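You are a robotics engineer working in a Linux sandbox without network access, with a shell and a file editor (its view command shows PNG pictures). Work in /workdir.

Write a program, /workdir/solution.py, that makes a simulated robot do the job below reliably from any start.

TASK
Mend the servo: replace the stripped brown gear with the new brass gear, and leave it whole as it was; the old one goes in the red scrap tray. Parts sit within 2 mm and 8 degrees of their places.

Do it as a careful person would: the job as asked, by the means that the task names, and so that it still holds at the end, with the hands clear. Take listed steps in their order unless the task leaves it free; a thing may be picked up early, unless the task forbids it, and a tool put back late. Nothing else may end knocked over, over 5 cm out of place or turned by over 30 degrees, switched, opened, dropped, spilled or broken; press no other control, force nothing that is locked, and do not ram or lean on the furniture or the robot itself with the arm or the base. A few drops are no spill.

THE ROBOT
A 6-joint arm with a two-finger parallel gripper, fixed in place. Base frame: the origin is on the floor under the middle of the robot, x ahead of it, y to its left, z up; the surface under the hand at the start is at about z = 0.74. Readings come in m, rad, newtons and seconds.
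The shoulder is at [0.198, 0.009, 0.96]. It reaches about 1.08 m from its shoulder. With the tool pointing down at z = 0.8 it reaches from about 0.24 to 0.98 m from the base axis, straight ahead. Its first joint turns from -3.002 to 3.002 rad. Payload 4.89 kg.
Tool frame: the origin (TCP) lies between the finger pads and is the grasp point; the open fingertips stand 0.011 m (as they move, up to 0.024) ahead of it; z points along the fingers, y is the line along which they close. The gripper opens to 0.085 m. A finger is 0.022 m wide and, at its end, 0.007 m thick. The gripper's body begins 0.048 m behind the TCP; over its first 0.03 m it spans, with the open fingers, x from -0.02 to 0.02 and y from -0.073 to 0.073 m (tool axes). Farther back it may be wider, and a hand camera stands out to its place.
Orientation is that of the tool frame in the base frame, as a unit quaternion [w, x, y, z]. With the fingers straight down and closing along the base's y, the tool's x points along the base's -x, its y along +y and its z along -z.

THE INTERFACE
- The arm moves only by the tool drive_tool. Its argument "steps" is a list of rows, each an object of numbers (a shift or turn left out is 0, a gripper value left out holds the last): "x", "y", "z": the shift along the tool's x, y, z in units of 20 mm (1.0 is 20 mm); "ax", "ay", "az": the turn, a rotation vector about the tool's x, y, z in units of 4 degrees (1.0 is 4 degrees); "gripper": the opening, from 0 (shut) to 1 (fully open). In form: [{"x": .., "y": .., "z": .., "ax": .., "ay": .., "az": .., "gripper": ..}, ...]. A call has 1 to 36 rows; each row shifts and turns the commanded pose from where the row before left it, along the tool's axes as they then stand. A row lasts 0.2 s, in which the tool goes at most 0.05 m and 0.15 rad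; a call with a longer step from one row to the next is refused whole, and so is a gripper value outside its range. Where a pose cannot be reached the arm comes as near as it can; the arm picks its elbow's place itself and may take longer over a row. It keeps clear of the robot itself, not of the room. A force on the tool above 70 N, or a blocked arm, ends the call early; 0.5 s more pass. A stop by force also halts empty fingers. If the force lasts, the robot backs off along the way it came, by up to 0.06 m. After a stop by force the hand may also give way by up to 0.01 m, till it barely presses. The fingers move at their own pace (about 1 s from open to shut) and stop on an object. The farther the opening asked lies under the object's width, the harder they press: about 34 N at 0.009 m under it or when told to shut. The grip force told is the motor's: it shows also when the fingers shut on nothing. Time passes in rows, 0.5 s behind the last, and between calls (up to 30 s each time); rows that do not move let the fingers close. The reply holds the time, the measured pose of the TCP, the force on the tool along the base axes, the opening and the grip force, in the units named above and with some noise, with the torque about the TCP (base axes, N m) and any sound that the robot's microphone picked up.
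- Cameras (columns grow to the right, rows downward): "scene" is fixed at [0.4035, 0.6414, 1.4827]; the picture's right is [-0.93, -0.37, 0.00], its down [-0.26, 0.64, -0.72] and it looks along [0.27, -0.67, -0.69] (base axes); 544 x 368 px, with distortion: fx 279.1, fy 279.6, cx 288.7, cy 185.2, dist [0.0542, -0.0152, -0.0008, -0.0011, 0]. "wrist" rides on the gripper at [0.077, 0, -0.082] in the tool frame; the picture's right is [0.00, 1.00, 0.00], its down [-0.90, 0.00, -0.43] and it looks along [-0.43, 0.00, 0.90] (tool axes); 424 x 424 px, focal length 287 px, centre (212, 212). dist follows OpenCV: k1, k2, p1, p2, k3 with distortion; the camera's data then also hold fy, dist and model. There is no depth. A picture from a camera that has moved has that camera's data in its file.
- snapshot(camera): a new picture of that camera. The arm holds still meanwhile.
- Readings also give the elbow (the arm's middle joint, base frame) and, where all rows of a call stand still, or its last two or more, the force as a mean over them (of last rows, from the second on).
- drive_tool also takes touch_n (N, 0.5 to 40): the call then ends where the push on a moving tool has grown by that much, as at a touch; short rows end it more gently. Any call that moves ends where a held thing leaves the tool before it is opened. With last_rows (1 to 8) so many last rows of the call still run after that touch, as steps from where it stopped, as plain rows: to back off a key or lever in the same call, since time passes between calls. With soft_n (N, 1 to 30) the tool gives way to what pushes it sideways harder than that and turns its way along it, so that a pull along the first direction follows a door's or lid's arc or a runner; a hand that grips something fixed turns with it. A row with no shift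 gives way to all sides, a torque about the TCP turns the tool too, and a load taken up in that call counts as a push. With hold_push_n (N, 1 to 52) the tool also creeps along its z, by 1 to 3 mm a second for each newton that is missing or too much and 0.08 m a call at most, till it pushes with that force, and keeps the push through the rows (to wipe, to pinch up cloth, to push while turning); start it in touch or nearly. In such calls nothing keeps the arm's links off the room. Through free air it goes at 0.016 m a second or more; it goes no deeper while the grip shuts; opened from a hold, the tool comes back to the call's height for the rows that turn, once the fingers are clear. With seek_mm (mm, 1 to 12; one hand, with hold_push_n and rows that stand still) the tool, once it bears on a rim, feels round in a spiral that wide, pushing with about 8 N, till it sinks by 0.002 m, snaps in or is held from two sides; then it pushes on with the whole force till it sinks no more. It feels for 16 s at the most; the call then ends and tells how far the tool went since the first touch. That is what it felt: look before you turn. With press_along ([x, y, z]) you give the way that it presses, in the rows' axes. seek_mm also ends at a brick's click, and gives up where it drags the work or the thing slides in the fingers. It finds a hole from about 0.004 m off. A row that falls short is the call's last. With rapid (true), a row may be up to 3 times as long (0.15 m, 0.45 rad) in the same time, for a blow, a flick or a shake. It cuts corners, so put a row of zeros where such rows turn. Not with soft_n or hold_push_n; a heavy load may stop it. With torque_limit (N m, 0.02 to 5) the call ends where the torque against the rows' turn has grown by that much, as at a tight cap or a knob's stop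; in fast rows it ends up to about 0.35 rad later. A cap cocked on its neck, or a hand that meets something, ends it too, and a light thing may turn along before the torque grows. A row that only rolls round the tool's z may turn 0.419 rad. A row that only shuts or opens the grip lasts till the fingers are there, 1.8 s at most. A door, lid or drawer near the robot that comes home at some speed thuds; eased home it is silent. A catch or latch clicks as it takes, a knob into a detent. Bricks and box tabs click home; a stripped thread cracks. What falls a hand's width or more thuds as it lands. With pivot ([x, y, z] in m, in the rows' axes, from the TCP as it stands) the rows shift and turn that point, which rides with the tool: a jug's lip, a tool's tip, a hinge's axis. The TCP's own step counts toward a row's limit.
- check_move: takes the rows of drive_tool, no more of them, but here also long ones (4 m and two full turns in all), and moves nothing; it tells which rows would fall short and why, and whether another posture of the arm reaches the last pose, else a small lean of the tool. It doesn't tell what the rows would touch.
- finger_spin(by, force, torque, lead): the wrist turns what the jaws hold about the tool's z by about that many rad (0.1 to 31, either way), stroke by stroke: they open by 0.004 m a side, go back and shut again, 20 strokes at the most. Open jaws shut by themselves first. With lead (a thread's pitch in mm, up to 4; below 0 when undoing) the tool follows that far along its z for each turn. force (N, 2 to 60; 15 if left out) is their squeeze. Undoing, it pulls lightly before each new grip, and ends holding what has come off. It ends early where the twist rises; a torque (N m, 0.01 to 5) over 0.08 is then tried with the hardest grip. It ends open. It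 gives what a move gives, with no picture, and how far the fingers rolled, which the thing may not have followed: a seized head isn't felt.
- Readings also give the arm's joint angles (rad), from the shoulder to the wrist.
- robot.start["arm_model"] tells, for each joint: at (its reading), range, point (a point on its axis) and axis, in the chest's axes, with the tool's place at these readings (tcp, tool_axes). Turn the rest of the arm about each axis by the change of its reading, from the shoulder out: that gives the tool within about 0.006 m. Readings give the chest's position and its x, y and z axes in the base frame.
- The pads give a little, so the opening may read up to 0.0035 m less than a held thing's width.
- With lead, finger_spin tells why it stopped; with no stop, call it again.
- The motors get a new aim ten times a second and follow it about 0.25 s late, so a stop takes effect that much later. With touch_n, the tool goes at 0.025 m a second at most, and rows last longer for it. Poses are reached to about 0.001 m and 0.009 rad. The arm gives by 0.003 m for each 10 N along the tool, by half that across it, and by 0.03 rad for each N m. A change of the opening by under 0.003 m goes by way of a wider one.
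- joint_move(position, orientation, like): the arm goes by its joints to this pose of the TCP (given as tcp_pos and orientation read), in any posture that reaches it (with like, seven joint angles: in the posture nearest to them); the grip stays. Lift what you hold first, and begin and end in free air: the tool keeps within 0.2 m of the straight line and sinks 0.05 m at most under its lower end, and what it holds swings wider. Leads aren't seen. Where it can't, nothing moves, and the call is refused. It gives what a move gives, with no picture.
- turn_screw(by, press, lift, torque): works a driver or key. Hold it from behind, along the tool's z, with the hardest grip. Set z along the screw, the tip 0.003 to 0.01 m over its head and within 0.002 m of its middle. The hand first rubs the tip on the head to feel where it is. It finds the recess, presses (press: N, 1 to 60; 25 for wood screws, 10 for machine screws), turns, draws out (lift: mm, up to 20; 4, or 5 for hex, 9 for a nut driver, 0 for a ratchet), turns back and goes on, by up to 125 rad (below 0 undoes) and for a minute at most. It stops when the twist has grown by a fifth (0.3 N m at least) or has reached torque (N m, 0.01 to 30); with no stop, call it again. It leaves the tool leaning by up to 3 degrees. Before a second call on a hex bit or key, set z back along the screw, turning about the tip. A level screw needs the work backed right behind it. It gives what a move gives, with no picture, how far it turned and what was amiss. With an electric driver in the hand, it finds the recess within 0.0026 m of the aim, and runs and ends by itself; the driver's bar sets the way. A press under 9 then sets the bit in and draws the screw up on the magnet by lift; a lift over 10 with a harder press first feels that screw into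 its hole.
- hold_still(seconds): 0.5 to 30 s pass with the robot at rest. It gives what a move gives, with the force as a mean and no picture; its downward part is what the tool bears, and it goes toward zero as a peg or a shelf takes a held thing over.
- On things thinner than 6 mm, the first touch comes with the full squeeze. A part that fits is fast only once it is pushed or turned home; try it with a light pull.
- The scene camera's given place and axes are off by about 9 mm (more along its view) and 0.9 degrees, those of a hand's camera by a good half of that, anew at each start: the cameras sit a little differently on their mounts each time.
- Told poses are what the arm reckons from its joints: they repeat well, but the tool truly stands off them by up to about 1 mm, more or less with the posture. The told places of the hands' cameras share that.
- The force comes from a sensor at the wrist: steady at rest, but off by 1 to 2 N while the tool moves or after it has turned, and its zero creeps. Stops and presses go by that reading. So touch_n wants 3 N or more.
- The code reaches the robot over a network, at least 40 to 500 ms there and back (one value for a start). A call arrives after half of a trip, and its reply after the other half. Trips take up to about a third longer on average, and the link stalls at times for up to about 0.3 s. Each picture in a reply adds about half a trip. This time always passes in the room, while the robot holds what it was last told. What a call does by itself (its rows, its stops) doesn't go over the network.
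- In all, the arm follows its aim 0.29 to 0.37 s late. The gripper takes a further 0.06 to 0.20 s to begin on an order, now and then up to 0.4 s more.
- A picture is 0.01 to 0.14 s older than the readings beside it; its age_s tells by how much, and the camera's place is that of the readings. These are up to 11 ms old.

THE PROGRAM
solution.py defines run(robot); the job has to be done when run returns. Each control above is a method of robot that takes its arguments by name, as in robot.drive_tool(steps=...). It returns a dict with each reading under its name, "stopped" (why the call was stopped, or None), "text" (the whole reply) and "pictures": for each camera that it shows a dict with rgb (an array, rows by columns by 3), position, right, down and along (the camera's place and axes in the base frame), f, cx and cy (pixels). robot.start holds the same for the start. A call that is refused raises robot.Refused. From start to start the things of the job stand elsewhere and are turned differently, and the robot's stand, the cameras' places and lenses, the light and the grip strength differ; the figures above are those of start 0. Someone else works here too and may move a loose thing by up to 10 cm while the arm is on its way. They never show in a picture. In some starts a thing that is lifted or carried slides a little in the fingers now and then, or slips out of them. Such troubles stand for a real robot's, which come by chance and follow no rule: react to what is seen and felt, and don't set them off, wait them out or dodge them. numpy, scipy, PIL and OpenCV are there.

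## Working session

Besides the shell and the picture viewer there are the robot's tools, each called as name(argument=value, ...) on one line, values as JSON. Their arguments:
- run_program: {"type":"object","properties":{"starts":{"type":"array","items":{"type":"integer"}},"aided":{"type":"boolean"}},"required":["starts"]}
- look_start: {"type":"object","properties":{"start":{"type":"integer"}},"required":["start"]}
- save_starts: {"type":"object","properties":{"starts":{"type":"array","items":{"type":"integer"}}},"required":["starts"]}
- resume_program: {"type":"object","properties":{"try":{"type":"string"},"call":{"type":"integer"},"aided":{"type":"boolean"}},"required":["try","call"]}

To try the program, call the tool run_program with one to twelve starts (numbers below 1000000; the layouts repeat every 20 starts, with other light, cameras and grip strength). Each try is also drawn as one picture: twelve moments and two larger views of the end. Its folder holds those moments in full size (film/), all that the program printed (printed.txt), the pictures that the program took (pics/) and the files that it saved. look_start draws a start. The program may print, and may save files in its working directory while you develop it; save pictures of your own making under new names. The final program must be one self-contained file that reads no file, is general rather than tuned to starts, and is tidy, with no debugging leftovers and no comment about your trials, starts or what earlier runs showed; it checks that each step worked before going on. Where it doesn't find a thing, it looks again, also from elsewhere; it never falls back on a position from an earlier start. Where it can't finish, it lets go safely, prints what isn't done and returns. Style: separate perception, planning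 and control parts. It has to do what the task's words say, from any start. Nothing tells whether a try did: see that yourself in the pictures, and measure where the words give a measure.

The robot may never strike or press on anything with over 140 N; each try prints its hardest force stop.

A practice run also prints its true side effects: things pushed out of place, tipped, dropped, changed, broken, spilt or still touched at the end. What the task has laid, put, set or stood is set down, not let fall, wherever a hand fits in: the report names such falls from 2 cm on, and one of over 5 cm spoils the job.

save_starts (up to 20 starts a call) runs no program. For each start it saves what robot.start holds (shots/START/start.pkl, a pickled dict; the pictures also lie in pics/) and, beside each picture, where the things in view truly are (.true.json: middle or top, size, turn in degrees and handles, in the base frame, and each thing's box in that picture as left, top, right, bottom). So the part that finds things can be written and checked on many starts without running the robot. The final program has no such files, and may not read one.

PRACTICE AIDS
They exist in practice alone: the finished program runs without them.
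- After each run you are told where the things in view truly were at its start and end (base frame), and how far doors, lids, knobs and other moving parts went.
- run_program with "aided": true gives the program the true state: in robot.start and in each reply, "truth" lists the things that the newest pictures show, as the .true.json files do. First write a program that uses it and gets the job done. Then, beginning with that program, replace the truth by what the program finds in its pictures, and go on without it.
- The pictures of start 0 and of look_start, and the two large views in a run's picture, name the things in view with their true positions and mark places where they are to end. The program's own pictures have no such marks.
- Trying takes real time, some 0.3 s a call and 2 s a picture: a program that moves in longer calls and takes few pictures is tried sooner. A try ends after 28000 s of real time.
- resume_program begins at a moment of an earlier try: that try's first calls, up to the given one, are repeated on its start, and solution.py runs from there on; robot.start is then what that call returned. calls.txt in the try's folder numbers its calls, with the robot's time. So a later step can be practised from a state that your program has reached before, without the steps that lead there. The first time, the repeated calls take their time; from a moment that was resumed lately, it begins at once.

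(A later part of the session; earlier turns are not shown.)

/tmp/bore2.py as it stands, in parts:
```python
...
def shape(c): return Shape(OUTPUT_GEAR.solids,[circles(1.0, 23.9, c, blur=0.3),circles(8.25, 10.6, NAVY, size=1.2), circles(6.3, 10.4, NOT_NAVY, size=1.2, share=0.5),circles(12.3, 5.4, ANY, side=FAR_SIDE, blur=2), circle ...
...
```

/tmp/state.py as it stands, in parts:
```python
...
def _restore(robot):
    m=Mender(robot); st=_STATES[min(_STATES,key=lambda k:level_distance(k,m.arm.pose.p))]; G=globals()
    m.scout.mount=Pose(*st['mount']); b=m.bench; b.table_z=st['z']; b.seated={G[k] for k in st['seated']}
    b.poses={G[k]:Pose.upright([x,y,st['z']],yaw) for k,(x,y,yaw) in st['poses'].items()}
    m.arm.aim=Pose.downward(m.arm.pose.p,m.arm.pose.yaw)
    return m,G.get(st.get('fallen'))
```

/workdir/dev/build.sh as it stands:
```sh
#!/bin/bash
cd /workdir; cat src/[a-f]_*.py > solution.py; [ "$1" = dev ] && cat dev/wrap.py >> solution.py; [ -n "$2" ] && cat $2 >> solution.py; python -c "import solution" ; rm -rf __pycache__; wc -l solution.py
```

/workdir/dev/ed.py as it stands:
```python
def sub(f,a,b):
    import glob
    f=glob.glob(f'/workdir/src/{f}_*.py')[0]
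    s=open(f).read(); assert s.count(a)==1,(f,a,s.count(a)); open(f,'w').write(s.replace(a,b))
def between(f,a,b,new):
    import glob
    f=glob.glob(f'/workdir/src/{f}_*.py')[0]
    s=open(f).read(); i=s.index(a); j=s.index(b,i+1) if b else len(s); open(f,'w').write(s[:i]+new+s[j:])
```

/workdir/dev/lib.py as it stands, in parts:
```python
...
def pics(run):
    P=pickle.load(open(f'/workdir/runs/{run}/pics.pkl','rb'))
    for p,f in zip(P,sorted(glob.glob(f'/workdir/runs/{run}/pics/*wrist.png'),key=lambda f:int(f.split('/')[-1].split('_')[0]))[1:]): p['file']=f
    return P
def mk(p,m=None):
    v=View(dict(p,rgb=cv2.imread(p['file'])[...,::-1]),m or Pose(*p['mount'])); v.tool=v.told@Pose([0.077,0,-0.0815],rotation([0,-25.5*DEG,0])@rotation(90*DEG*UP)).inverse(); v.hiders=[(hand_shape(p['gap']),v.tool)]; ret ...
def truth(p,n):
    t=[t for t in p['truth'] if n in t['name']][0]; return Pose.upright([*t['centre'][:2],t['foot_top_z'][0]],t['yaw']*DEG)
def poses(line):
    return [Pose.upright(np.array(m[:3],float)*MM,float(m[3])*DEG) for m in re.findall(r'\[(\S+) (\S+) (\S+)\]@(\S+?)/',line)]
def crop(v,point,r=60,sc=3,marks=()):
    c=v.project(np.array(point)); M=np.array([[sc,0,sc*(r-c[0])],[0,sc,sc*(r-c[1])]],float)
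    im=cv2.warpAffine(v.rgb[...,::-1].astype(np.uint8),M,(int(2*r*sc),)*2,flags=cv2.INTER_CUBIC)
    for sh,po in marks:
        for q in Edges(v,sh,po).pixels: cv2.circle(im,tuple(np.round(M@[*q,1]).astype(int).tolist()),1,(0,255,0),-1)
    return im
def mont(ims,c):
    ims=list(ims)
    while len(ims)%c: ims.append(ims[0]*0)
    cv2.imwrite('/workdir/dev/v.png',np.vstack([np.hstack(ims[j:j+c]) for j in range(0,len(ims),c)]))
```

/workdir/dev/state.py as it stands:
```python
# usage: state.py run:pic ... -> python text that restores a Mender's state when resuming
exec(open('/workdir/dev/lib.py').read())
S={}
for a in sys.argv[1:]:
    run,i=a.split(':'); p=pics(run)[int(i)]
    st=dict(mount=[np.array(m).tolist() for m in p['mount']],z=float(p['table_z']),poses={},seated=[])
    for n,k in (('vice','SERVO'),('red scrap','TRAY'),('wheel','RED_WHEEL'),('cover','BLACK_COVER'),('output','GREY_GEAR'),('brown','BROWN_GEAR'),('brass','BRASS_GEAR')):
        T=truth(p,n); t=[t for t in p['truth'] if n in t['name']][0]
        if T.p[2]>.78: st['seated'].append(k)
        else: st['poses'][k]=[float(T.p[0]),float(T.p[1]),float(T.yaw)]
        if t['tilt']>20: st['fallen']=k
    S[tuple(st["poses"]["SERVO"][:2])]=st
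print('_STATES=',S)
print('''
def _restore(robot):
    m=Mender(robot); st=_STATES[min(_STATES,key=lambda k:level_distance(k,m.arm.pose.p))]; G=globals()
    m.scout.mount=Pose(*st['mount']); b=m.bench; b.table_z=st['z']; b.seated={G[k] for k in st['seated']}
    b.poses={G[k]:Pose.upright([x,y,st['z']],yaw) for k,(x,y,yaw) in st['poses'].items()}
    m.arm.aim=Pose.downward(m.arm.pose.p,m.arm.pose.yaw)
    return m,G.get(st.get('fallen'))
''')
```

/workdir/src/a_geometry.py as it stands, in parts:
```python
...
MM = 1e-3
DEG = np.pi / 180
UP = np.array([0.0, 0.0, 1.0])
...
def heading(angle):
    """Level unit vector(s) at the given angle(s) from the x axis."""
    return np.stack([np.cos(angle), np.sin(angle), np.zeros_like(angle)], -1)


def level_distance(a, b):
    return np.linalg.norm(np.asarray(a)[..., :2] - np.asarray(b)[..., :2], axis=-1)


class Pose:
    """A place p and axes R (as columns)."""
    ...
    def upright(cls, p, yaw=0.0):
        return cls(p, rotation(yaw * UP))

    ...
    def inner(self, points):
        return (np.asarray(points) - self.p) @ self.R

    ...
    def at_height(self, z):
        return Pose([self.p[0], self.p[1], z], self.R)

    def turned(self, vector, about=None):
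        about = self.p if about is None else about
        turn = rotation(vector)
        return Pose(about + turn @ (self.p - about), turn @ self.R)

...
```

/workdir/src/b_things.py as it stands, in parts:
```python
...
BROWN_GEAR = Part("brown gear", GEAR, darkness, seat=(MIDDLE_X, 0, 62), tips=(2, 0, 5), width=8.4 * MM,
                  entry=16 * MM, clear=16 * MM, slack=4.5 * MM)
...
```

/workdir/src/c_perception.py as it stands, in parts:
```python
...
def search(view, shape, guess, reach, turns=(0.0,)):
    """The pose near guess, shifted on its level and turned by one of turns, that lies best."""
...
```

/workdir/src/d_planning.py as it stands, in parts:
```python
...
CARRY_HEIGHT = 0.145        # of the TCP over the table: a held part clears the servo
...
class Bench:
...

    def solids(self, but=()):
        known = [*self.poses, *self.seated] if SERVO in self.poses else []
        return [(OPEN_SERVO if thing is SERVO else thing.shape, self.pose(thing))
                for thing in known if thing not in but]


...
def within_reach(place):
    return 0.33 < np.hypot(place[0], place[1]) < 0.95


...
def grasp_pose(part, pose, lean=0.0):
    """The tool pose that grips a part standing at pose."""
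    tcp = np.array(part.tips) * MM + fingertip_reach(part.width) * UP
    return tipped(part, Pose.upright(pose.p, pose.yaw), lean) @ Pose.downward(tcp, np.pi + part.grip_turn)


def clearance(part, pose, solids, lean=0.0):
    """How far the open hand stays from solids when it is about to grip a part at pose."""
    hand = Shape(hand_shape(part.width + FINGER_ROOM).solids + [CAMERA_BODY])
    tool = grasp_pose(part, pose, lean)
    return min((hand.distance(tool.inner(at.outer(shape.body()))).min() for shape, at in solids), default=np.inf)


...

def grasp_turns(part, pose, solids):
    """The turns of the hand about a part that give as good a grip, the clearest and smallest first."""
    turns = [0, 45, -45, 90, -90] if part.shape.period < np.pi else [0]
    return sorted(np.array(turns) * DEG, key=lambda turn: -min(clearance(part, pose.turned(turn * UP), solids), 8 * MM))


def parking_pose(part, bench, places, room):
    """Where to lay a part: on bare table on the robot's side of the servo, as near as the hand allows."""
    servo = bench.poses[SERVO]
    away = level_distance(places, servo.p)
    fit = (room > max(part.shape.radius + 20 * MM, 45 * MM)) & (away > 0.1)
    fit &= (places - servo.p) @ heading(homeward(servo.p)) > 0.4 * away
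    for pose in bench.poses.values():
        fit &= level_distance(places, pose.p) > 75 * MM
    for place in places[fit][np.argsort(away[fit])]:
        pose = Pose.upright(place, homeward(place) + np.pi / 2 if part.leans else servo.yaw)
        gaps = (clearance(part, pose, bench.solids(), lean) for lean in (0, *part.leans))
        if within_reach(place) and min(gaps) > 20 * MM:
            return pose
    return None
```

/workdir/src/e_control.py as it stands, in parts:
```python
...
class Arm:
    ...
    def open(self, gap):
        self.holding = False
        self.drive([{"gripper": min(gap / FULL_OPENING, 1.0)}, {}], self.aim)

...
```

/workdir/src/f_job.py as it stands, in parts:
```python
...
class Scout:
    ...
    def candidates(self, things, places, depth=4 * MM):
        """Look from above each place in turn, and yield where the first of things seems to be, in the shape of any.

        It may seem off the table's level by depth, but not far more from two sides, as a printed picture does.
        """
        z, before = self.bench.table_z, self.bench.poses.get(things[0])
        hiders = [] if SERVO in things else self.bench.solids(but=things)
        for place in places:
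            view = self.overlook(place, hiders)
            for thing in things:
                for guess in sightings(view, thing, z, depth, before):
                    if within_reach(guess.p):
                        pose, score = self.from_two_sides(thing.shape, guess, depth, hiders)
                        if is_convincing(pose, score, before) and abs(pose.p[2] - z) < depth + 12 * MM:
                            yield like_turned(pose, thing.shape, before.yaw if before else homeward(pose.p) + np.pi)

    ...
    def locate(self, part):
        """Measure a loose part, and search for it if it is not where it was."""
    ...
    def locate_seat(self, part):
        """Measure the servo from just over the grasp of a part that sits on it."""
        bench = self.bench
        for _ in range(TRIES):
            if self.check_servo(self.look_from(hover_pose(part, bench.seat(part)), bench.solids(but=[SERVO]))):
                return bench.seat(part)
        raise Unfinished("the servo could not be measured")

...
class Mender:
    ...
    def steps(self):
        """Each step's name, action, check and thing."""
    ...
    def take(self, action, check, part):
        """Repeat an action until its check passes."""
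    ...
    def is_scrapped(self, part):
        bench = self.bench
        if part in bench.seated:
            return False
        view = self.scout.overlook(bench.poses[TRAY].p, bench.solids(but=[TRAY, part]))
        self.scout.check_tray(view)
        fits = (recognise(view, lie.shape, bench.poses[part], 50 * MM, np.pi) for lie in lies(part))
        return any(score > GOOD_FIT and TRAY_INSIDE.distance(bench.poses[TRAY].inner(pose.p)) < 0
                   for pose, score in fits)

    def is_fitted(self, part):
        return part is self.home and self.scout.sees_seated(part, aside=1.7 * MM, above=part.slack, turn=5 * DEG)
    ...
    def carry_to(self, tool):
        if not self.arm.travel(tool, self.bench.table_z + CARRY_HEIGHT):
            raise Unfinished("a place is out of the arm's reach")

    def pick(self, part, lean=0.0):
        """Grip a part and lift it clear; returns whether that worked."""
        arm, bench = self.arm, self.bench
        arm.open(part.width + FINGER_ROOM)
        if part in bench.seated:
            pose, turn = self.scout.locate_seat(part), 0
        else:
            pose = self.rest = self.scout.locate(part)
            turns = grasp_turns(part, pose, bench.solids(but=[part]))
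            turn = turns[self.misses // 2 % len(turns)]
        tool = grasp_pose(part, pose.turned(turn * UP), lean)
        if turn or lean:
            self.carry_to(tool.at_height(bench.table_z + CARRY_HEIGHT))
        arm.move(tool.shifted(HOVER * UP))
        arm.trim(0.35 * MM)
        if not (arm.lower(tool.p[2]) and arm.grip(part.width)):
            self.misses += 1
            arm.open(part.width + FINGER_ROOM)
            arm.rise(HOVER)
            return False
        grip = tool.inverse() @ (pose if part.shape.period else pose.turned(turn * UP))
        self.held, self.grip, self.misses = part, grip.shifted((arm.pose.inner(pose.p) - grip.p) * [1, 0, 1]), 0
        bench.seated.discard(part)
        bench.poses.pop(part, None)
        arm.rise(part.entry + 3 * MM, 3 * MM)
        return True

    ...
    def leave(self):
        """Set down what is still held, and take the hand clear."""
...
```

run_program(starts=[0,1,2,3,4,5,6,7], aided=true)

```text
start 0: the program ran to its end; ended at 612 s after 335 calls; force stops 0; side effects: none; picture: runs/053_start0/film.png
truly, at the start (base frame, m): servo in its vice middle [0.589, -0.279, 0.779], turned -44.0 degrees; new brass gear middle [0.622, -0.472, 0.75], turned 102.0 degrees; black gear cover middle [0.589, -0.279, 0.808], turned -44.0 degrees; red servo wheel middle [0.578, -0.268, 0.829], turned -44.0 degrees; scrap tray top [0.631, -0.096, 0.744], turned -72.0 degrees
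truly, at the end (base frame, m): servo in its vice middle [0.589, -0.279, 0.779], turned -44.0 degrees; white first gear middle [0.59, -0.28, 0.798], turned -44.0 degrees; silver second gear middle [0.578, -0.268, 0.803], turned -44.0 degrees; grey output gear middle [0.464, -0.271, 0.752], turned -45.0 degrees; ball bearing middle [0.464, -0.271, 0.748], turned -48.0 degrees; black gear cover middle [0.493, -0.35, 0.754], turned -44.0 degrees; red servo wheel middle [0.514, -0.2, 0.745], turned -45.0 degrees; stripped brown gear middle [0.441, -0.175, 0.747], turned -84.0 degrees; scrap tray top [0.631, -0.096, 0.744], turned -72.0 degrees; red scrap tray middle [0.631, -0.096, 0.755], turned -72.0 degrees; servo leaflet middle [0.865, -0.295, 0.873], turned -88.0 degrees
Stopped: each try with the brown gear failed. Not done: put the brown gear in the scrap tray; fit the brass gear; fit the output gear; fit the cover; fit the wheel; see that the brown gear is still in the scrap tray.
TRUTH ['wheel[-92.8 4.7 -84.0]@-1/0', 'cover[-19.7 -117.8 -54.0]@-0/0', 'output[-79.5 -81.1 -67.0]@-1/0', 'brass[156.9 -115.9 -58.0]@146/0', 'bearing[-79.5 -81.1 -67.0]@-4/0', 'brown']; 87 pics cpu 22; DROP brown 0 z0.746; UNSCRAPPED; EAR=0; DROP brown 0 z0.746; UNSCRAPPED; EAR=0; DROP brown 131 z0.747; UNSCRAPPED; RIM=131; EAR=131; pick(brown gear); UNSCRAPPED; pick(brown gear); UNSCRAPPED; pick(brown gear); UNSCRAPPED

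start 1: the program ran to its end; ended at 1118 s after 649 calls; force stops 0; side effects: none; picture: runs/053_start1/film.png
truly, at the start (base frame, m): servo in its vice middle [0.647, -0.359, 0.779], turned -122.0 degrees; new brass gear middle [0.587, -0.605, 0.75], turned -132.0 degrees; black gear cover middle [0.647, -0.359, 0.808], turned -122.0 degrees; red servo wheel middle [0.656, -0.346, 0.829], turned -122.0 degrees; scrap tray top [0.607, -0.182, 0.744], turned -76.0 degrees; white servo tray middle [0.607, -0.617, 0.749], turned -97.0 degrees
truly, at the end (base frame, m): servo in its vice middle [0.647, -0.359, 0.779], turned -122.0 degrees; black gear cover middle [0.647, -0.359, 0.808], turned -122.0 degrees; red servo wheel middle [0.656, -0.346, 0.829], turned -122.0 degrees; stripped brown gear middle [0.607, -0.182, 0.75], turned 71.0 degrees; scrap tray top [0.607, -0.182, 0.744], turned -76.0 degrees; red scrap tray middle [0.607, -0.182, 0.755], turned -76.0 degrees; servo leaflet middle [0.853, -0.336, 0.873], turned -92.0 degrees
The servo is mended and the brown gear is in the scrap tray.
TRUTH ok; 166 pics cpu 38; DROP brown 0 z0.746; UNSCRAPPED; EAR=0; DROP brown 0 z0.746; UNSCRAPPED; EAR=0; DROP brown 130 z0.747; UNSCRAPPED; RIM=130; RIM=130; EAR=0; DROP brass 0 z0.75; EAR=0; DROP brass 0 z0.75; EAR=0; DROP brass 0 z0.746; EAR=0

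start 2: the program ran to its end; ended at 1093 s after 623 calls; force stops 0; side effects: none; picture: runs/053_start2/film.png
truly, at the start (base frame, m): servo in its vice middle [0.679, -0.308, 0.779], turned -61.0 degrees; new brass gear middle [0.583, -0.209, 0.746], turned -81.0 degrees; black gear cover middle [0.679, -0.308, 0.808], turned -61.0 degrees; red servo wheel middle [0.671, -0.294, 0.829], turned -61.0 degrees; scrap tray top [0.609, -0.042, 0.744], turned -77.0 degrees; teal junior t-shirt middle [0.616, 0.299, 0.778], its own corners (two of the hem, then the upper outer ends) [[0.609, 0.276, 0.773], [0.642, 0.297, 0.746], [0.557, 0.323, 0.745], [0.712, 0.36, 0.745]], the middle of its top edge [0.631, 0.369, 0.746], 17% lying open; white laundry tub middle [0.61, 0.31, 0.775], turned 0.0 degrees; red scrap tray middle [0.609, -0.042, 0.755], turned -77.0 degrees
truly, at the end (base frame, m): servo in its vice middle [0.678, -0.308, 0.779], turned -61.0 degrees; black gear cover middle [0.678, -0.308, 0.808], turned -60.0 degrees; red servo wheel middle [0.671, -0.294, 0.829], turned -61.0 degrees; stripped brown gear middle [0.609, -0.042, 0.75], turned -114.0 degrees; scrap tray top [0.609, -0.042, 0.744], turned -77.0 degrees; red scrap tray middle [0.609, -0.042, 0.755], turned -77.0 degrees; servo leaflet middle [0.865, -0.26, 0.873], turned -90.0 degrees
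The servo is mended and the brown gear is in the scrap tray.
TRUTH ok; 159 pics cpu 34; stopped in row 8: the held thing left the tool; DROP brown 0 z0.746; UNSCRAPPED; EAR=0; DROP brown 0 z0.746; UNSCRAPPED; EAR=0; DROP brown 0 z0.746; UNSCRAPPED; EAR=0; DROP brass 133 z0.747; RIM=133; stopped in row 7: the held thing left the tool; RIM=131; RIM=131; EAR=0; stopped in row 2: the held thing left the tool

start 3: the program ran to its end; ended at 961 s after 536 calls; force stops 0; side effects: none; picture: runs/053_start3/film.png
truly, at the start (base frame, m): servo in its vice middle [0.271, 0.493, 0.779], turned -44.0 degrees; new brass gear middle [0.316, 0.612, 0.746], turned -106.0 degrees; black gear cover middle [0.271, 0.493, 0.808], turned -44.0 degrees; red servo wheel middle [0.259, 0.505, 0.829], turned -44.0 degrees; white servo tray middle [0.54, 0.554, 0.749], turned 3.0 degrees; red scrap tray middle [0.122, 0.592, 0.755], turned 0.0 degrees
truly, at the end (base frame, m): servo in its vice middle [0.27, 0.493, 0.779], turned -44.0 degrees; grey output gear middle [0.259, 0.504, 0.819], turned -45.0 degrees; black gear cover middle [0.27, 0.493, 0.808], turned -44.0 degrees; red servo wheel middle [0.259, 0.504, 0.829], turned -43.0 degrees; stripped brown gear middle [0.122, 0.592, 0.75], turned 58.0 degrees; scrap tray top [0.122, 0.594, 0.744], turned 1.0 degrees; red scrap tray middle [0.122, 0.594, 0.755], turned 1.0 degrees; servo leaflet middle [0.312, 0.804, 0.873], turned 4.0 degrees
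The servo is mended and the brown gear is in the scrap tray.
TRUTH ok; 126 pics cpu 28; DROP brown 0 z0.746; UNSCRAPPED; EAR=0; DROP brown 0 z0.746; UNSCRAPPED; EAR=0; DROP brown 0 z0.746; UNSCRAPPED; EAR=0; DROP brass 134 z0.747; RIM=134; RIM=134; EAR=0

start 4: the program ran to its end; ended at 1239 s after 639 calls; force stops 0; side effects: none; picture: runs/053_start4/film.png
truly, at the start (base frame, m): servo in its vice middle [0.407, 0.586, 0.779], turned -19.0 degrees; new brass gear middle [0.637, 0.499, 0.75], turned 0.0 degrees; black gear cover middle [0.407, 0.586, 0.808], turned -19.0 degrees; red servo wheel middle [0.392, 0.591, 0.829], turned -19.0 degrees; scrap tray top [0.205, 0.572, 0.744], turned 13.0 degrees; red scrap tray middle [0.205, 0.572, 0.755], turned 13.0 degrees; teal junior t-shirt middle [-0.199, 0.566, 0.778], its own corners (two of the hem, then the upper outer ends) [[-0.176, 0.559, 0.773], [-0.197, 0.592, 0.746], [-0.223, 0.507, 0.745], [-0.259, 0.662, 0.745]], the middle of its top edge [-0.268, 0.581, 0.746], 17% lying open; white laundry tub middle [-0.21, 0.56, 0.775], turned 90.0 degrees
truly, at the end (base frame, m): servo in its vice middle [0.407, 0.586, 0.779], turned -19.0 degrees; black gear cover middle [0.407, 0.586, 0.808], turned -19.0 degrees; red servo wheel middle [0.392, 0.591, 0.829], turned -19.0 degrees; stripped brown gear middle [0.205, 0.572, 0.75], turned -17.0 degrees; scrap tray top [0.205, 0.572, 0.744], turned 13.0 degrees; red scrap tray middle [0.205, 0.572, 0.755], turned 13.0 degrees; servo leaflet middle [0.427, 0.8, 0.873], turned 2.0 degrees
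The servo is mended and the brown gear is in the scrap tray.
TRUTH ok; 166 pics cpu 47; DROP brown 0 z0.746; UNSCRAPPED; EAR=0; DROP brown 0 z0.746; UNSCRAPPED; EAR=0; DROP brown 0 z0.746; UNSCRAPPED; EAR=0; DROP brass 0 z0.75; EAR=0; DROP brass 131 z0.751; RIM=131; RIM=131; EAR=0

start 5: the program ran to its end; ended at 1071 s after 605 calls; force stops 0; side effects: none; picture: runs/053_start5/film.png
truly, at the start (base frame, m): servo in its vice middle [0.578, -0.268, 0.779], turned -78.0 degrees; new brass gear middle [0.673, -0.438, 0.746], turned 174.0 degrees; black gear cover middle [0.578, -0.268, 0.808], turned -78.0 degrees; red servo wheel middle [0.575, -0.252, 0.829], turned -78.0 degrees; scrap tray top [0.712, -0.238, 0.744], turned 175.0 degrees
truly, at the end (base frame, m): servo in its vice middle [0.578, -0.268, 0.779], turned -78.0 degrees; grey output gear middle [0.575, -0.252, 0.819], turned -78.0 degrees; black gear cover middle [0.578, -0.268, 0.808], turned -78.0 degrees; red servo wheel middle [0.575, -0.252, 0.829], turned -78.0 degrees; stripped brown gear middle [0.716, -0.237, 0.75], turned -178.0 degrees; scrap tray top [0.716, -0.239, 0.744], turned 177.0 degrees; red scrap tray middle [0.716, -0.239, 0.755], turned 177.0 degrees; servo leaflet middle [0.914, -0.332, 0.873], turned -89.0 degrees
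The servo is mended and the brown gear is in the scrap tray.
TRUTH ok; 150 pics cpu 39; DROP brown 131 z0.747; UNSCRAPPED; RIM=131; ION=131; lower(); pick(brown gear); RIM=131; EAR=0; DROP brass 0 z0.746; EAR=0; DROP brass 0 z0.746; EAR=0; DROP brass 0 z0.746; EAR=0

start 6: the program ran to its end; ended at 541 s after 310 calls; force stops 0; side effects: servo worn was dropped, not set down; picture: runs/053_start6/film.png
truly, at the start (base frame, m): servo in its vice middle [0.323, 0.546, 0.779], turned 7.0 degrees; black gear cover middle [0.323, 0.546, 0.808], turned 7.0 degrees; red servo wheel middle [0.307, 0.544, 0.829], turned 7.0 degrees; scrap tray top [0.162, 0.589, 0.744], turned 20.0 degrees; red scrap tray middle [0.162, 0.589, 0.755], turned 20.0 degrees; teal junior t-shirt middle [-0.199, 0.566, 0.778], its own corners (two of the hem, then the upper outer ends) [[-0.176, 0.559, 0.773], [-0.197, 0.592, 0.746], [-0.223, 0.507, 0.745], [-0.26, 0.662, 0.745]], the middle of its top edge [-0.269, 0.581, 0.746], 17% lying open; white laundry tub middle [-0.21, 0.56, 0.775], turned 90.0 degrees; servo leaflet middle [0.332, 0.803, 0.873], turned 0.0 degrees
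truly, at the end (base frame, m): servo in its vice middle [0.323, 0.546, 0.779], turned 7.0 degrees; white first gear middle [0.324, 0.546, 0.798], turned 7.0 degrees; silver second gear middle [0.307, 0.544, 0.803], turned 7.0 degrees; grey output gear middle [0.181, 0.485, 0.752], turned 7.0 degrees; ball bearing middle [0.181, 0.485, 0.748], turned 7.0 degrees; black gear cover middle [0.351, 0.435, 0.754], turned 7.0 degrees; red servo wheel middle [0.252, 0.455, 0.745], turned 7.0 degrees; stripped brown gear middle [0.277, 0.602, 0.747], turned 25.0 degrees; scrap tray top [0.16, 0.589, 0.744], turned 19.0 degrees; servo leaflet middle [0.332, 0.803, 0.873], turned 0.0 degrees; red scrap tray middle [0.16, 0.589, 0.755], turned 19.0 degrees
Stopped: the brown gear could not be stood up. Not done: put the brown gear in the scrap tray; fit the brass gear; fit the output gear; fit the cover; fit the wheel; see that the brown gear is still in the scrap tray.
TRUTH ['wheel[-65.6 -81.7 -84.0]@-0/0', 'cover[14.3 -113.6 -54.0]@-0/0', 'output[-132.4 -43.2 -67.0]@-0/0', 'brass[297.0 -84.9 -58.0]@93/0', 'bearing[-132.4 -43.2 -67.0]@-0/0', 'brown']; 95 pics cpu 27; DROP brown 130 z0.747; UNSCRAPPED; RIM=130; lower(); pick(brown gear); RIM=130; lower(); pick(brown gear); RIM=130; lower(); pick(brown gear); RIM=130; lower(); pick(brown gear); RIM=130; lower(); pick(brown gear); RIM=130; lower(); pick(brown gear)

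start 7: the program ran to its end; ended at 480 s after 232 calls; force stops 0; side effects: servo worn was dropped, not set down; picture: runs/053_start7/film.png
truly, at the start (base frame, m): servo in its vice middle [0.338, 0.6, 0.779], turned -25.0 degrees; new brass gear middle [0.543, 0.601, 0.75], turned -113.0 degrees; black gear cover middle [0.338, 0.6, 0.808], turned -25.0 degrees; red servo wheel middle [0.323, 0.607, 0.829], turned -25.0 degrees; scrap tray top [0.186, 0.618, 0.744], turned 0.0 degrees; red scrap tray middle [0.186, 0.618, 0.755], turned 0.0 degrees
truly, at the end (base frame, m): servo in its vice middle [0.338, 0.6, 0.779], turned -25.0 degrees; white first gear middle [0.339, 0.6, 0.798], turned -25.0 degrees; silver second gear middle [0.323, 0.607, 0.803], turned -25.0 degrees; grey output gear middle [0.209, 0.509, 0.752], turned -25.0 degrees; ball bearing middle [0.209, 0.509, 0.748], turned -25.0 degrees; black gear cover middle [0.389, 0.479, 0.754], turned -25.0 degrees; red servo wheel middle [0.288, 0.489, 0.745], turned -26.0 degrees; stripped brown gear middle [0.268, 0.62, 0.746], turned -128.0 degrees; scrap tray top [0.183, 0.618, 0.744], turned 0.0 degrees; red scrap tray middle [0.183, 0.618, 0.755], turned 0.0 degrees; servo leaflet middle [0.424, 0.802, 0.873], turned 1.0 degrees
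Stopped: each try with the brown gear failed. Not done: put the brown gear in the scrap tray; fit the brass gear; fit the output gear; fit the cover; fit the wheel; see that the brown gear is still in the scrap tray.
TRUTH ['wheel[17.6 -121.7 -84.0]@-1/0', 'cover[97.4 -88.1 -54.0]@0/0', 'output[-62.5 -137.0 -67.0]@0/0', 'brass[184.5 87.5 -58.0]@-88/0', 'bearing[-62.5 -137.0 -67.0]@0/0', 'brown']; 56 pics cpu 15; DROP brown 0 z0.746; UNSCRAPPED; EAR=0; lower(); pick(brown gear); UNSCRAPPED; lower(); pick(brown gear); UNSCRAPPED; lower(); pick(brown gear); UNSCRAPPED; lower(); pick(brown gear); UNSCRAPPED; lower(); pick(brown gear); UNSCRAPPED
```

```bash
cd /workdir; cat > /tmp/l3.py <<'E'
exec(open('/workdir/dev/lib.py').read())
ims=[]
for run,which in [('053_start0',-1),('053_start5',1),('053_start6',0),('053_start7',0)]:
    P=pics(run); idx=[i for i,p in enumerate(P) if p['tag']=='find_fallen']; pairs=list(zip(idx[::2],idx[1::2]))
    a,b=pairs[which]
    for i in (a,b,b+3 if run[-1] in '56' else b+2):
        p=P[i]; v=mk(p); T=truth(p,'brown'); c=T.p.copy(); c[2]=p['table_z']
        ims.append(crop(v,c+.008*UP,100 if run[-1] in '67' else 50,1.5 if run[-1] in '67' else 3))
    print(run,a,b,truth(p,'vice').inner(c)*1000)
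mont(ims,6)
E
python /tmp/l3.py; grep -B3 "= lower.*False" runs/053_start7/log.txt | cut -c1-150 | grep TOUCH;  grep -B3 "= lower.*False" runs/053_start6/log.txt | cut -c1-150 | grep TOUCH; grep "= find_fallen" runs/053_start6/log.txt | head -1
```

```text
053_start0 76 77 [-178.71  -28.      0.1 ]
053_start5 47 48 [-177.12   -1.2    -0.4 ]
053_start6 54 55 [-38.83  61.19  -0.3 ]
053_start7 39 40 [-71.89 -11.46   0.3 ]
      336.3 n11t [269.6 619.5 778.2]@155.0/0.2 F[-0.5 -0.1 0.6] g20.0 stopped in row 9: TOUCH 
      368.2 n11t [270.0 619.7 778.3]@154.9/0.2 F[0.1 0.3 1.0] g20.0 stopped in row 9: TOUCH 
      401.6 n11t [269.6 621.3 778.3]@-160.0/0.3 F[0.3 0.7 0.5] g20.0 stopped in row 9: TOUCH 
      435.5 n11t [269.8 621.7 778.3]@-160.2/0.3 F[-0.4 -0.1 0.8] g20.0 stopped in row 9: TOUCH 
      465.8 n11t [268.8 618.6 778.4]@109.7/0.1 F[0.2 -0.8 1.1] g20.0 stopped in row 9: TOUCH 
        343.3 n11t [281.4 593.1 777.1]@-61.3/0.1 F[-0.4 0.0 1.0] g34.8 stopped in row 9: TOUCH 
        381.1 n11t [281.3 593.0 776.9]@-61.8/0.1 F[0.0 0.3 0.8] g34.8 stopped in row 9: TOUCH 
        417.2 n11t [281.5 593.1 777.2]@-62.7/0.2 F[0.0 0.7 0.9] g34.8 stopped in row 9: TOUCH 
        454.7 n11t [280.8 592.7 776.9]@-62.5/0.0 F[0.6 0.0 1.2] g34.8 stopped in row 9: TOUCH 
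        492.5 n11t [281.1 593.0 777.0]@-63.5/0.0 F[0.0 0.3 1.1] g34.8 stopped in row 9: TOUCH 
        534.9 n11t [281.3 592.7 776.9]@-63.3/0.1 F[0.1 0.3 0.8] g34.8 stopped in row 9: TOUCH 
    = find_fallen(brown gear) -> (brown gear, [278.74 597.26 738.78]@119.2/0.0)
```

View /workdir/dev/v.png

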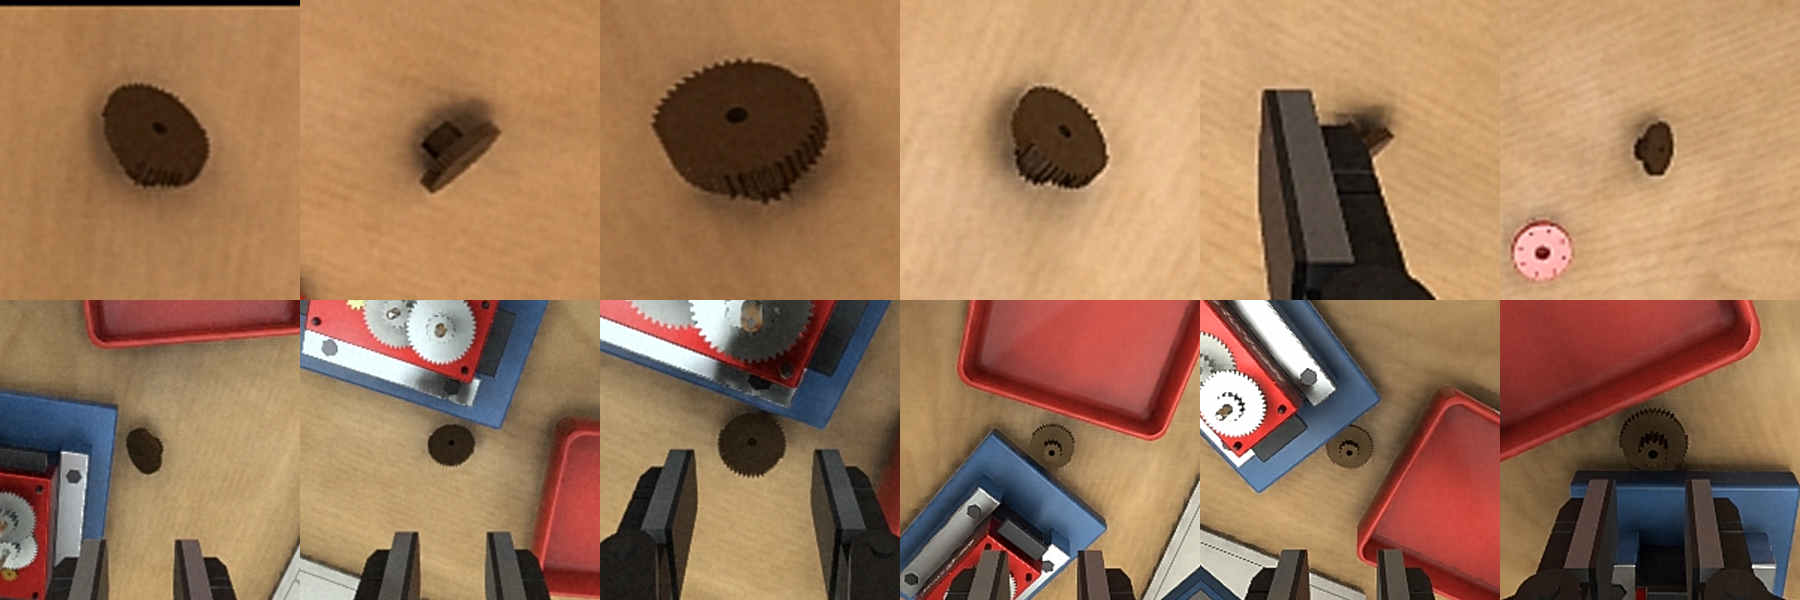

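```bash
cd /workdir; n=$(grep -n "pic 76" runs/053_start0/log.txt | cut -d: -f1); sed -n "$((n-24)),$((n+42))p" runs/053_start0/log.txt | grep -v "^ *[0-9.]* n[0-9]* .*  $" | cut -c1-165; echo; n=$(grep -n "pic 47" runs/053_start5/log.txt | cut -d: -f1); sed -n "$((n-20)),$((n+14))p" runs/053_start5/log.txt | grep -v "^ *[0-9.]* n[0-9]* .*  $"| cut -c1-165
```

```text
        = let_go() -> None
      = set_down([442.71 -169.48 740.10]@-110.9/0.0) -> True
    = lay_aside() -> None
    > find_fallen(brown gear)
      pic 73
      = recognise(view73, GEAR, [442.71 -173.60 740.10]@0.0/0.0, 0.0098, 3.1416, 0.0040) -> ([442.71 -171.50 739.20]@0.0/0.0, 0.7206)
      = recognise(view73, GEAR, [531.93 -243.49 740.10]@0.0/0.0, 0.0098, 3.1416, 0.0040) -> ([536.95 -251.05 739.91]@0.0/0.0, 0.5758)
      = recognise(view73, GEAR, [478.51 -277.80 740.10]@0.0/0.0, 0.0098, 3.1416, 0.0040) -> ([464.35 -271.61 739.42]@0.0/0.0, 0.9486)
      = recognise(view73, GEAR, [354.20 -90.48 740.10]@0.0/0.0, 0.0098, 3.1416, 0.0040) -> ([361.42 -90.12 740.03]@0.0/0.0, 0.1630)
      > from_two_sides(GEAR, [464.35 -271.61 739.42]@0.0/0.0, 0.0040, ((OPEN_SERVO, [589.21 -279.48 740.10]@-44.3/0.0), (SCRAP_TRAY, [630.57 -96.59 740.08]@-71.6/0.0
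        pic 74
        = recognise(view74, GEAR, [464.35 -271.61 739.42]@0.0/0.0, 0.0098, 3.1416, 0.0040) -> ([464.64 -270.19 739.33]@0.0/0.0, 0.9966)
        pic 75
        = recognise(view75, GEAR, [464.35 -271.61 739.42]@0.0/0.0, 0.0098, 3.1416, 0.0040) -> ([463.45 -271.47 739.00]@0.0/0.0, 0.9271)
        = recognise(view75, GEAR, [464.64 -270.19 739.33]@0.0/0.0, 0.0080, 0.4189) -> ([463.15 -271.18 739.33]@0.0/0.0, 0.9457)
        = refine (view74, view75) GEAR [463.07 -270.29 744.17]@0.0/0.0 -> ([463.18 -270.29 744.11]@0.0/0.0, 0.9118)
      = from_two_sides(GEAR, [464.35 -271.61 739.42]@0.0/0.0, 0.0040, ((OPEN_SERVO, [589.21 -279.48 740.10]@-44.3/0.0), (SCRAP_TRAY, [630.57 -96.59 740.08]@-71.6/0.0
      pic 76
      pic 77
      = recognise(view76, GEAR, [463.18 -270.29 744.11]@-110.9/0.0, 0.0120, 3.1416, 0.0040) -> ([462.60 -269.70 742.69]@-110.9/0.0, 0.9365)
      = recognise(view77, GEAR, [462.60 -269.70 742.69]@-110.9/0.0, 0.0080, 0.4189) -> ([463.72 -270.15 742.69]@-110.9/0.0, 0.9597)
      = refine (view76, view77) GEAR [463.10 -269.93 742.92]@-110.9/0.0 -> ([463.17 -270.02 742.67]@-110.9/0.0, 0.8904)
      = recognise(view76, GEAR_ON_RIM, [463.18 -270.29 744.11]@-110.9/0.0, 0.0120, 3.1416, 0.0040) -> ([462.06 -265.95 742.49]@-141.3/0.0, 0.8120)
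      = recognise(view77, GEAR_ON_RIM, [462.06 -265.95 742.49]@-141.3/0.0, 0.0080, 0.4189) -> ([461.05 -271.47 742.49]@-153.6/0.0, 0.8455)
      = refine (view76, view77) GEAR_ON_RIM [463.53 -269.72 732.66]@-153.6/0.0 -> ([462.64 -270.01 732.68]@-153.4/0.0, 0.7833)
      = recognise(view76, GEAR_ON_PINION, [463.18 -270.29 744.11]@-110.9/0.0, 0.0120, 3.1416, 0.0040) -> ([462.14 -267.46 740.81]@-110.9/0.0, 0.8410)
      = recognise(view77, GEAR_ON_PINION, [462.14 -267.46 740.81]@-110.9/0.0, 0.0080, 0.4189) -> ([461.42 -271.20 740.81]@-110.9/0.0, 0.8502)
      = refine (view76, view77) GEAR_ON_PINION [463.11 -270.03 734.17]@-110.9/0.0 -> ([463.18 -270.00 733.68]@-110.9/0.0, 0.8898)
    = find_fallen(brown gear) -> (brown gear, [463.17 -270.02 742.67]@-110.9/0.0)
  = stand_up(brown gear) -> None
  > pick(brown gear)
    > locate(brown gear)
      pic 78
      = recognise(view78, GEAR, [463.17 -270.02 742.67]@-110.9/0.0, 0.0250, 0.4189) -> ([462.94 -270.69 742.67]@-110.9/0.0, 0.8743)
      pic 79
      = recognise(view79, GEAR, [462.94 -270.69 742.67]@-110.9/0.0, 0.0080, 0.4189) -> ([463.42 -269.67 742.67]@-110.9/0.0, 0.9695)
      = refine (view78, view79) GEAR [463.24 -270.91 740.75]@-110.9/0.0 -> ([463.33 -270.74 740.54]@-110.9/0.0, 0.8808)
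    = locate(brown gear) -> [463.33 -270.74 740.54]@-110.9/0.0
    = trim [0.5 -0.9 0.8] -> [0.3 -0.2 0.3] in 3
      535.4 n11t [461.2 -272.4 770.5]@24.3/0.1 F[-0.4 -0.7 -0.2] g20.7  
    = lower(0.7700) -> True
    = grip(0.0084) -> False
  = pick(brown gear) -> False
= scrap(brown gear) -> None
> is_scrapped(brown gear)

    = lay_aside() -> None
    > find_fallen(brown gear)
      pic 44
      = recognise(view44, GEAR, [541.87 -92.52 739.60]@0.0/0.0, 0.0098, 3.1416, 0.0040) -> ([541.25 -91.41 738.53]@0.0/0.0, 0.7278)
      = recognise(view44, GEAR, [544.57 -208.31 739.60]@0.0/0.0, 0.0098, 3.1416, 0.0040) -> ([545.70 -212.08 740.27]@0.0/0.0, 0.5044)
      = recognise(view44, GEAR, [476.40 -189.00 739.60]@0.0/0.0, 0.0098, 3.1416, 0.0040) -> ([490.71 -190.80 739.49]@0.0/0.0, 0.8529)
      = recognise(view44, GEAR, [555.06 -150.13 739.60]@0.0/0.0, 0.0098, 3.1416, 0.0040) -> ([569.51 -160.88 740.11]@0.0/0.0, 0.7321)
      > from_two_sides(GEAR, [490.71 -190.80 739.49]@0.0/0.0, 0.0040, ((OPEN_SERVO, [577.78 -268.16 739.60]@-78.2/0.0), (SCRAP_TRAY, [715.28 -238.50 739.17]@-3.3/0.0
        pic 45
        = recognise(view45, GEAR, [490.71 -190.80 739.49]@0.0/0.0, 0.0098, 3.1416, 0.0040) -> ([491.90 -189.07 739.26]@0.0/0.0, 0.9878)
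        pic 46
        = recognise(view46, GEAR, [490.71 -190.80 739.49]@0.0/0.0, 0.0098, 3.1416, 0.0040) -> ([491.03 -190.10 739.10]@0.0/0.0, 0.9238)
        = recognise(view46, GEAR, [491.90 -189.07 739.26]@0.0/0.0, 0.0080, 0.4189) -> ([491.02 -189.99 739.26]@0.0/0.0, 0.9299)
        = refine (view45, view46) GEAR [490.84 -189.29 742.77]@0.0/0.0 -> ([490.97 -189.26 742.68]@0.0/0.0, 0.9222)
      = from_two_sides(GEAR, [490.71 -190.80 739.49]@0.0/0.0, 0.0040, ((OPEN_SERVO, [577.78 -268.16 739.60]@-78.2/0.0), (SCRAP_TRAY, [715.28 -238.50 739.17]@-3.3/0.0
      pic 47
      pic 48
      = recognise(view47, GEAR, [490.97 -189.26 742.68]@-99.4/0.0, 0.0120, 3.1416, 0.0040) -> ([490.49 -190.34 740.94]@-99.4/0.0, 0.8738)
      = recognise(view48, GEAR, [490.49 -190.34 740.94]@-99.4/0.0, 0.0080, 0.4189) -> ([491.74 -189.58 740.94]@-99.4/0.0, 0.9623)
      = refine (view47, view48) GEAR [490.65 -189.79 743.11]@-99.4/0.0 -> ([490.78 -189.80 742.60]@-99.4/0.0, 0.8597)
      = recognise(view47, GEAR_ON_RIM, [490.97 -189.26 742.68]@-99.4/0.0, 0.0120, 3.1416, 0.0040) -> ([490.07 -185.71 740.59]@-99.3/0.0, 0.9101)
      = recognise(view48, GEAR_ON_RIM, [490.07 -185.71 740.59]@-99.3/0.0, 0.0080, 0.4189) -> ([488.36 -191.67 740.59]@-123.8/0.0, 0.8088)
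      = refine (view47, view48) GEAR_ON_RIM [491.55 -189.69 729.15]@-123.8/0.0 -> ([490.99 -190.48 729.26]@-123.9/0.0, 0.8320)
      = recognise(view47, GEAR_ON_PINION, [490.97 -189.26 742.68]@-99.4/0.0, 0.0120, 3.1416, 0.0040) -> ([489.88 -187.56 739.43]@-99.4/0.0, 0.8435)
      = recognise(view48, GEAR_ON_PINION, [489.88 -187.56 739.43]@-99.4/0.0, 0.0080, 0.4189) -> ([489.38 -190.78 739.43]@-99.4/0.0, 0.8322)
      = refine (view47, view48) GEAR_ON_PINION [490.81 -189.70 733.69]@-99.4/0.0 -> ([490.81 -189.81 733.45]@-99.4/0.0, 0.8615)
    = find_fallen(brown gear) -> (brown gear, [490.81 -189.81 733.45]@-99.4/0.0)
    > pick(brown gear, 0)
```

```bash
cd /workdir; cat > dev/lie.py <<'E'
import re,glob,sys
for f in sorted(glob.glob(f'/workdir/runs/{sys.argv[1]}*/log.txt')):
    R=[]; out=[]
    for l in open(f):
        t=l.strip()
        if t.startswith('= refine'): m=re.search(r'-> \(\[\S+ \S+ (\S+)\]@.*, (\S+)\)',t); R.append(f'{float(m[2]):.2f}/{float(m[1])-740:+.0f}')
        if t.startswith('= find_fallen'): out.append(' '.join(R[-3:]))
    print(f.split('/')[-2],' | '.join(out))
E
python dev/lie.py 05
```

```text
050_start810210 
051_start821231 0.56/-1 0.80/-0 0.60/-1 | 0.60/-1 0.86/-1 0.65/-1 | 0.77/+1 0.53/-8 0.65/-2
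052_start810210 0.71/+8 0.64/-0 0.97/-0
053_start0 0.98/-0 0.62/-10 0.76/-9 | 0.97/+0 0.64/-9 0.77/-9 | 0.50/+6 0.91/-1 0.72/-1 | 0.89/+3 0.78/-7 0.89/-6
053_start1 0.93/-0 0.65/-9 0.62/-7 | 0.93/-0 0.58/-10 0.74/-10 | 0.58/-1 0.90/-1 0.64/-1 | 0.42/+11 0.90/-1 0.63/-0 | 0.94/+0 0.61/-16 0.74/-9 | 0.91/+4 0.60/-13 0.73/-4 | 0.86/+4 0.55/-13 0.69/-3 | 0.90/+0 0.54/-9 0.69/-8
053_start2 0.94/-1 0.54/-14 0.75/-10 | 0.92/-0 0.68/-9 0.75/-9 | 0.96/-1 0.54/-5 0.77/-11 | 0.59/-2 0.92/-1 0.69/-2 | 0.55/-2 0.91/-2 0.71/-2 | 0.61/-3 0.87/-1 0.64/-2 | 0.92/-0 0.54/-6 0.73/-8
053_start3 0.96/-2 0.63/-21 0.75/-11 | 0.90/-1 0.67/-16 0.73/-10 | 0.94/-1 0.61/-15 0.73/-10 | 0.59/-2 0.87/-1 0.72/-2 | 0.61/-2 0.82/-1 0.67/-1 | 0.92/-0 0.60/-15 0.68/-2
053_start4 0.97/-1 0.62/-17 0.78/-10 | 0.96/+0 0.59/-16 0.78/-9 | 0.96/-0 0.62/-16 0.79/-10 | 0.77/+4 0.62/-12 0.57/-4 | 0.57/+2 0.86/+2 0.67/+2 | 0.60/-1 0.88/-0 0.64/+0 | 0.90/+0 0.60/-17 0.71/-1
053_start5 0.43/+5 0.72/-2 0.54/-7 | 0.86/+3 0.83/-11 0.86/-7 | 0.47/+8 0.91/-1 0.65/-1 | 0.98/-0 0.65/-16 0.72/-9 | 0.92/-1 0.63/-16 0.69/-8 | 0.86/-0 0.60/-14 0.69/-1 | 0.90/-0 0.67/-16 0.71/-1
053_start6 0.43/+5 0.76/-1 0.61/-0 | 0.58/-1 0.91/-1 0.69/-1 | 0.44/+3 0.90/-1 0.72/-2 | 0.43/+6 0.89/-2 0.70/-2 | 0.42/+4 0.87/-1 0.69/-1 | 0.59/-1 0.91/-1 0.71/-1
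053_start7 0.93/-1 0.51/-9 0.74/-1
```

```bash
cd /workdir; cat > /tmp/e2.py <<'E'
exec(open('/workdir/dev/ed.py').read())
between('d','def grasp_turns','def parking_pose','''def grasp_offsets(part, pose, solids):
    """Turns of the hand about a part and slides along the pads that grip it too, the clearest and smallest first."""
    def merit(offset):
        room = min(clearance(part, pose @ offset, solids), 8 * MM)
        return room - 0.5 * (np.linalg.norm(offset.p) + MM * offset.yaw ** 2)

    turns = np.arange(0, 360, 45) * DEG if part.shape.period < np.pi else [0.0]
    return sorted((Pose.upright(slide * heading(turn), turn) for slide in (0, 6 * MM) for turn in turns),
                  key=merit, reverse=True)


''')
sub('d','''    def solids(self, but=()):''','''    def has_part_at(self, place, but):
        return any(level_distance(place, pose.p) < thing.shape.radius
                   for thing, pose in self.poses.items() if isinstance(thing, Part) and thing not in but)

    def solids(self, but=()):''')
sub('f','if within_reach(guess.p):','if within_reach(guess.p) and not self.bench.has_part_at(guess.p, but=things):')
between('f','''        if part in bench.seated:
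            pose, turn''','''            self.carry_to(tool.at_height(bench.table_z + CARRY_HEIGHT))''','''        if part in bench.seated:
            pose, offset = self.scout.locate_seat(part), Pose()
        else:
            pose = self.rest = self.scout.locate(part)
            offsets = grasp_offsets(part, pose, bench.solids(but=[part]))
            offset = offsets[self.misses // 2 % len(offsets)]
        tool = grasp_pose(part, pose @ offset, lean)
        if offset.yaw or lean:
''')
sub('f','pose.turned(turn * UP))\n        self.held','pose.turned(offset.yaw * UP))\n        self.held')
E
python /tmp/e2.py; awk 'length>120' src/*.py; dev/build.sh dev /tmp/x_tumble.py; grep -n "def pick" -A30 src/f_job.py
```

```text
1444 solution.py
301:    def pick(self, part, lean=0.0):
302-        """Grip a part and lift it clear; returns whether that worked."""
303-        arm, bench = self.arm, self.bench
304-        arm.open(part.width + FINGER_ROOM)
305-        if part in bench.seated:
306-            pose, offset = self.scout.locate_seat(part), Pose()
307-        else:
308-            pose = self.rest = self.scout.locate(part)
309-            offsets = grasp_offsets(part, pose, bench.solids(but=[part]))
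310-            offset = offsets[self.misses // 2 % len(offsets)]
311-        tool = grasp_pose(part, pose @ offset, lean)
312-        if offset.yaw or lean:
313-            self.carry_to(tool.at_height(bench.table_z + CARRY_HEIGHT))
314-        arm.move(tool.shifted(HOVER * UP))
315-        arm.trim(0.35 * MM)
316-        if not (arm.lower(tool.p[2]) and arm.grip(part.width)):
317-            self.misses += 1
318-            arm.open(part.width + FINGER_ROOM)
319-            arm.rise(HOVER)
320-            return False
321-        grip = tool.inverse() @ (pose if part.shape.period else pose.turned(offset.yaw * UP))
322-        self.held, self.grip, self.misses = part, grip.shifted((arm.pose.inner(pose.p) - grip.p) * [1, 0, 1]), 0
323-        bench.seated.discard(part)
324-        bench.poses.pop(part, None)
325-        arm.rise(part.entry + 3 * MM, 3 * MM)
326-        return True
327-
328-    def let_go(self):
329-        part, self.held = self.held, None
330-        self.arm.open(part.width + FINGER_ROOM)
331-        self.arm.rise(HOVER, 10 * MM, rest=1)
```

```bash
cd /workdir; python - <<'E'
exec(open('/workdir/dev/ed.py').read())
sub('d','''    return sorted((Pose.upright(slide * heading(turn), turn) for slide in (0, 6 * MM) for turn in turns),
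                  key=merit, reverse=True)
''','''    offsets = [Pose.upright(slide * heading(turn + part.grip_turn), turn) for slide in (0, 6 * MM) for turn in turns]
    return sorted(offsets, key=merit, reverse=True)
''')
E
awk 'length>120' src/*.py
cat > /tmp/x_rest.py <<'E'
def _run(robot):
    m,part=_restore(robot); m.fallen=BROWN_GEAR
    for s in m.steps()[4:]: m.take(*s[1:])
    m.leave()
E
python dev/state.py 053_start6:39 053_start0:73 > /tmp/x_r.py; cat /tmp/x_rest.py >> /tmp/x_r.py; dev/build.sh dev /tmp/x_r.py
```

```text
1429 solution.py
```

resume_program(try="053_start6", call=310, aided=true)

```text
start 6: the program ran to its end; ended at 834 s after 167 calls; force stops 0; side effects: servo worn was dropped, not set down; picture: runs/054_start6/film.png
truly, at the start (base frame, m): servo in its vice middle [0.323, 0.546, 0.779], turned 7.0 degrees; black gear cover middle [0.323, 0.546, 0.808], turned 7.0 degrees; red servo wheel middle [0.307, 0.544, 0.829], turned 7.0 degrees; scrap tray top [0.162, 0.589, 0.744], turned 20.0 degrees; red scrap tray middle [0.162, 0.589, 0.755], turned 20.0 degrees; teal junior t-shirt middle [-0.199, 0.566, 0.778], its own corners (two of the hem, then the upper outer ends) [[-0.176, 0.559, 0.773], [-0.197, 0.592, 0.746], [-0.223, 0.507, 0.745], [-0.26, 0.662, 0.745]], the middle of its top edge [-0.269, 0.581, 0.746], 17% lying open; white laundry tub middle [-0.21, 0.56, 0.775], turned 90.0 degrees; servo leaflet middle [0.332, 0.803, 0.873], turned 0.0 degrees
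truly, at the end (base frame, m): servo in its vice middle [0.323, 0.546, 0.779], turned 7.0 degrees; white first gear middle [0.324, 0.546, 0.798], turned 7.0 degrees; silver second gear middle [0.307, 0.544, 0.803], turned 7.0 degrees; grey output gear middle [0.181, 0.485, 0.752], turned 7.0 degrees; black gear cover middle [0.351, 0.435, 0.754], turned 7.0 degrees; red servo wheel middle [0.252, 0.455, 0.745], turned 7.0 degrees; stripped brown gear middle [0.277, 0.602, 0.747], turned 25.0 degrees; scrap tray top [0.16, 0.589, 0.744], turned 19.0 degrees; red scrap tray middle [0.16, 0.589, 0.755], turned 19.0 degrees; servo leaflet middle [0.332, 0.803, 0.873], turned 0.0 degrees; white servo tray middle [0.605, 0.563, 0.749], turned -2.0 degrees
TRUTH ['wheel[-65.6 -81.7 -84.0]@-0/0', 'cover[14.3 -113.6 -54.0]@-0/0', 'output[-132.4 -43.2 -67.0]@-0/0', 'brass[297.0 -84.9 -58.0]@93/0', 'bearing[-132.4 -43.2 -67.0]@-0/0', 'brown']; 57 pics cpu 20; UNSCRAPPED; lower(); pick(brown gear); lower(); pick(brown gear); lower(); pick(brown gear); lower(); pick(brown gear); lower(); pick(brown gear); lower(); pick(brown gear); scrap(brown gear) Unfinished('the brown gear could not be stood up'); ^^
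  File "solution.py", line 1101, in take
    action(part)
    ~~~~~~^^^^^^
  File "solution.py", line 1340, in w
    try: r=fn(*a,**k)
           ~~^^^^^^^^
  File "solution.py", line 1141, in scrap
    self.stand_up(part)
    ~~~~~~~~~~~~~^^^^^^
  File "solution.py", line 1340, in w
    try: r=fn(*a,**k)
           ~~^^^^^^^^
  File "solution.py", line 1239, in stand_up
    raise Unfinished(f"the {part.name} could not be stood up")
<run_path>.Unfin
```

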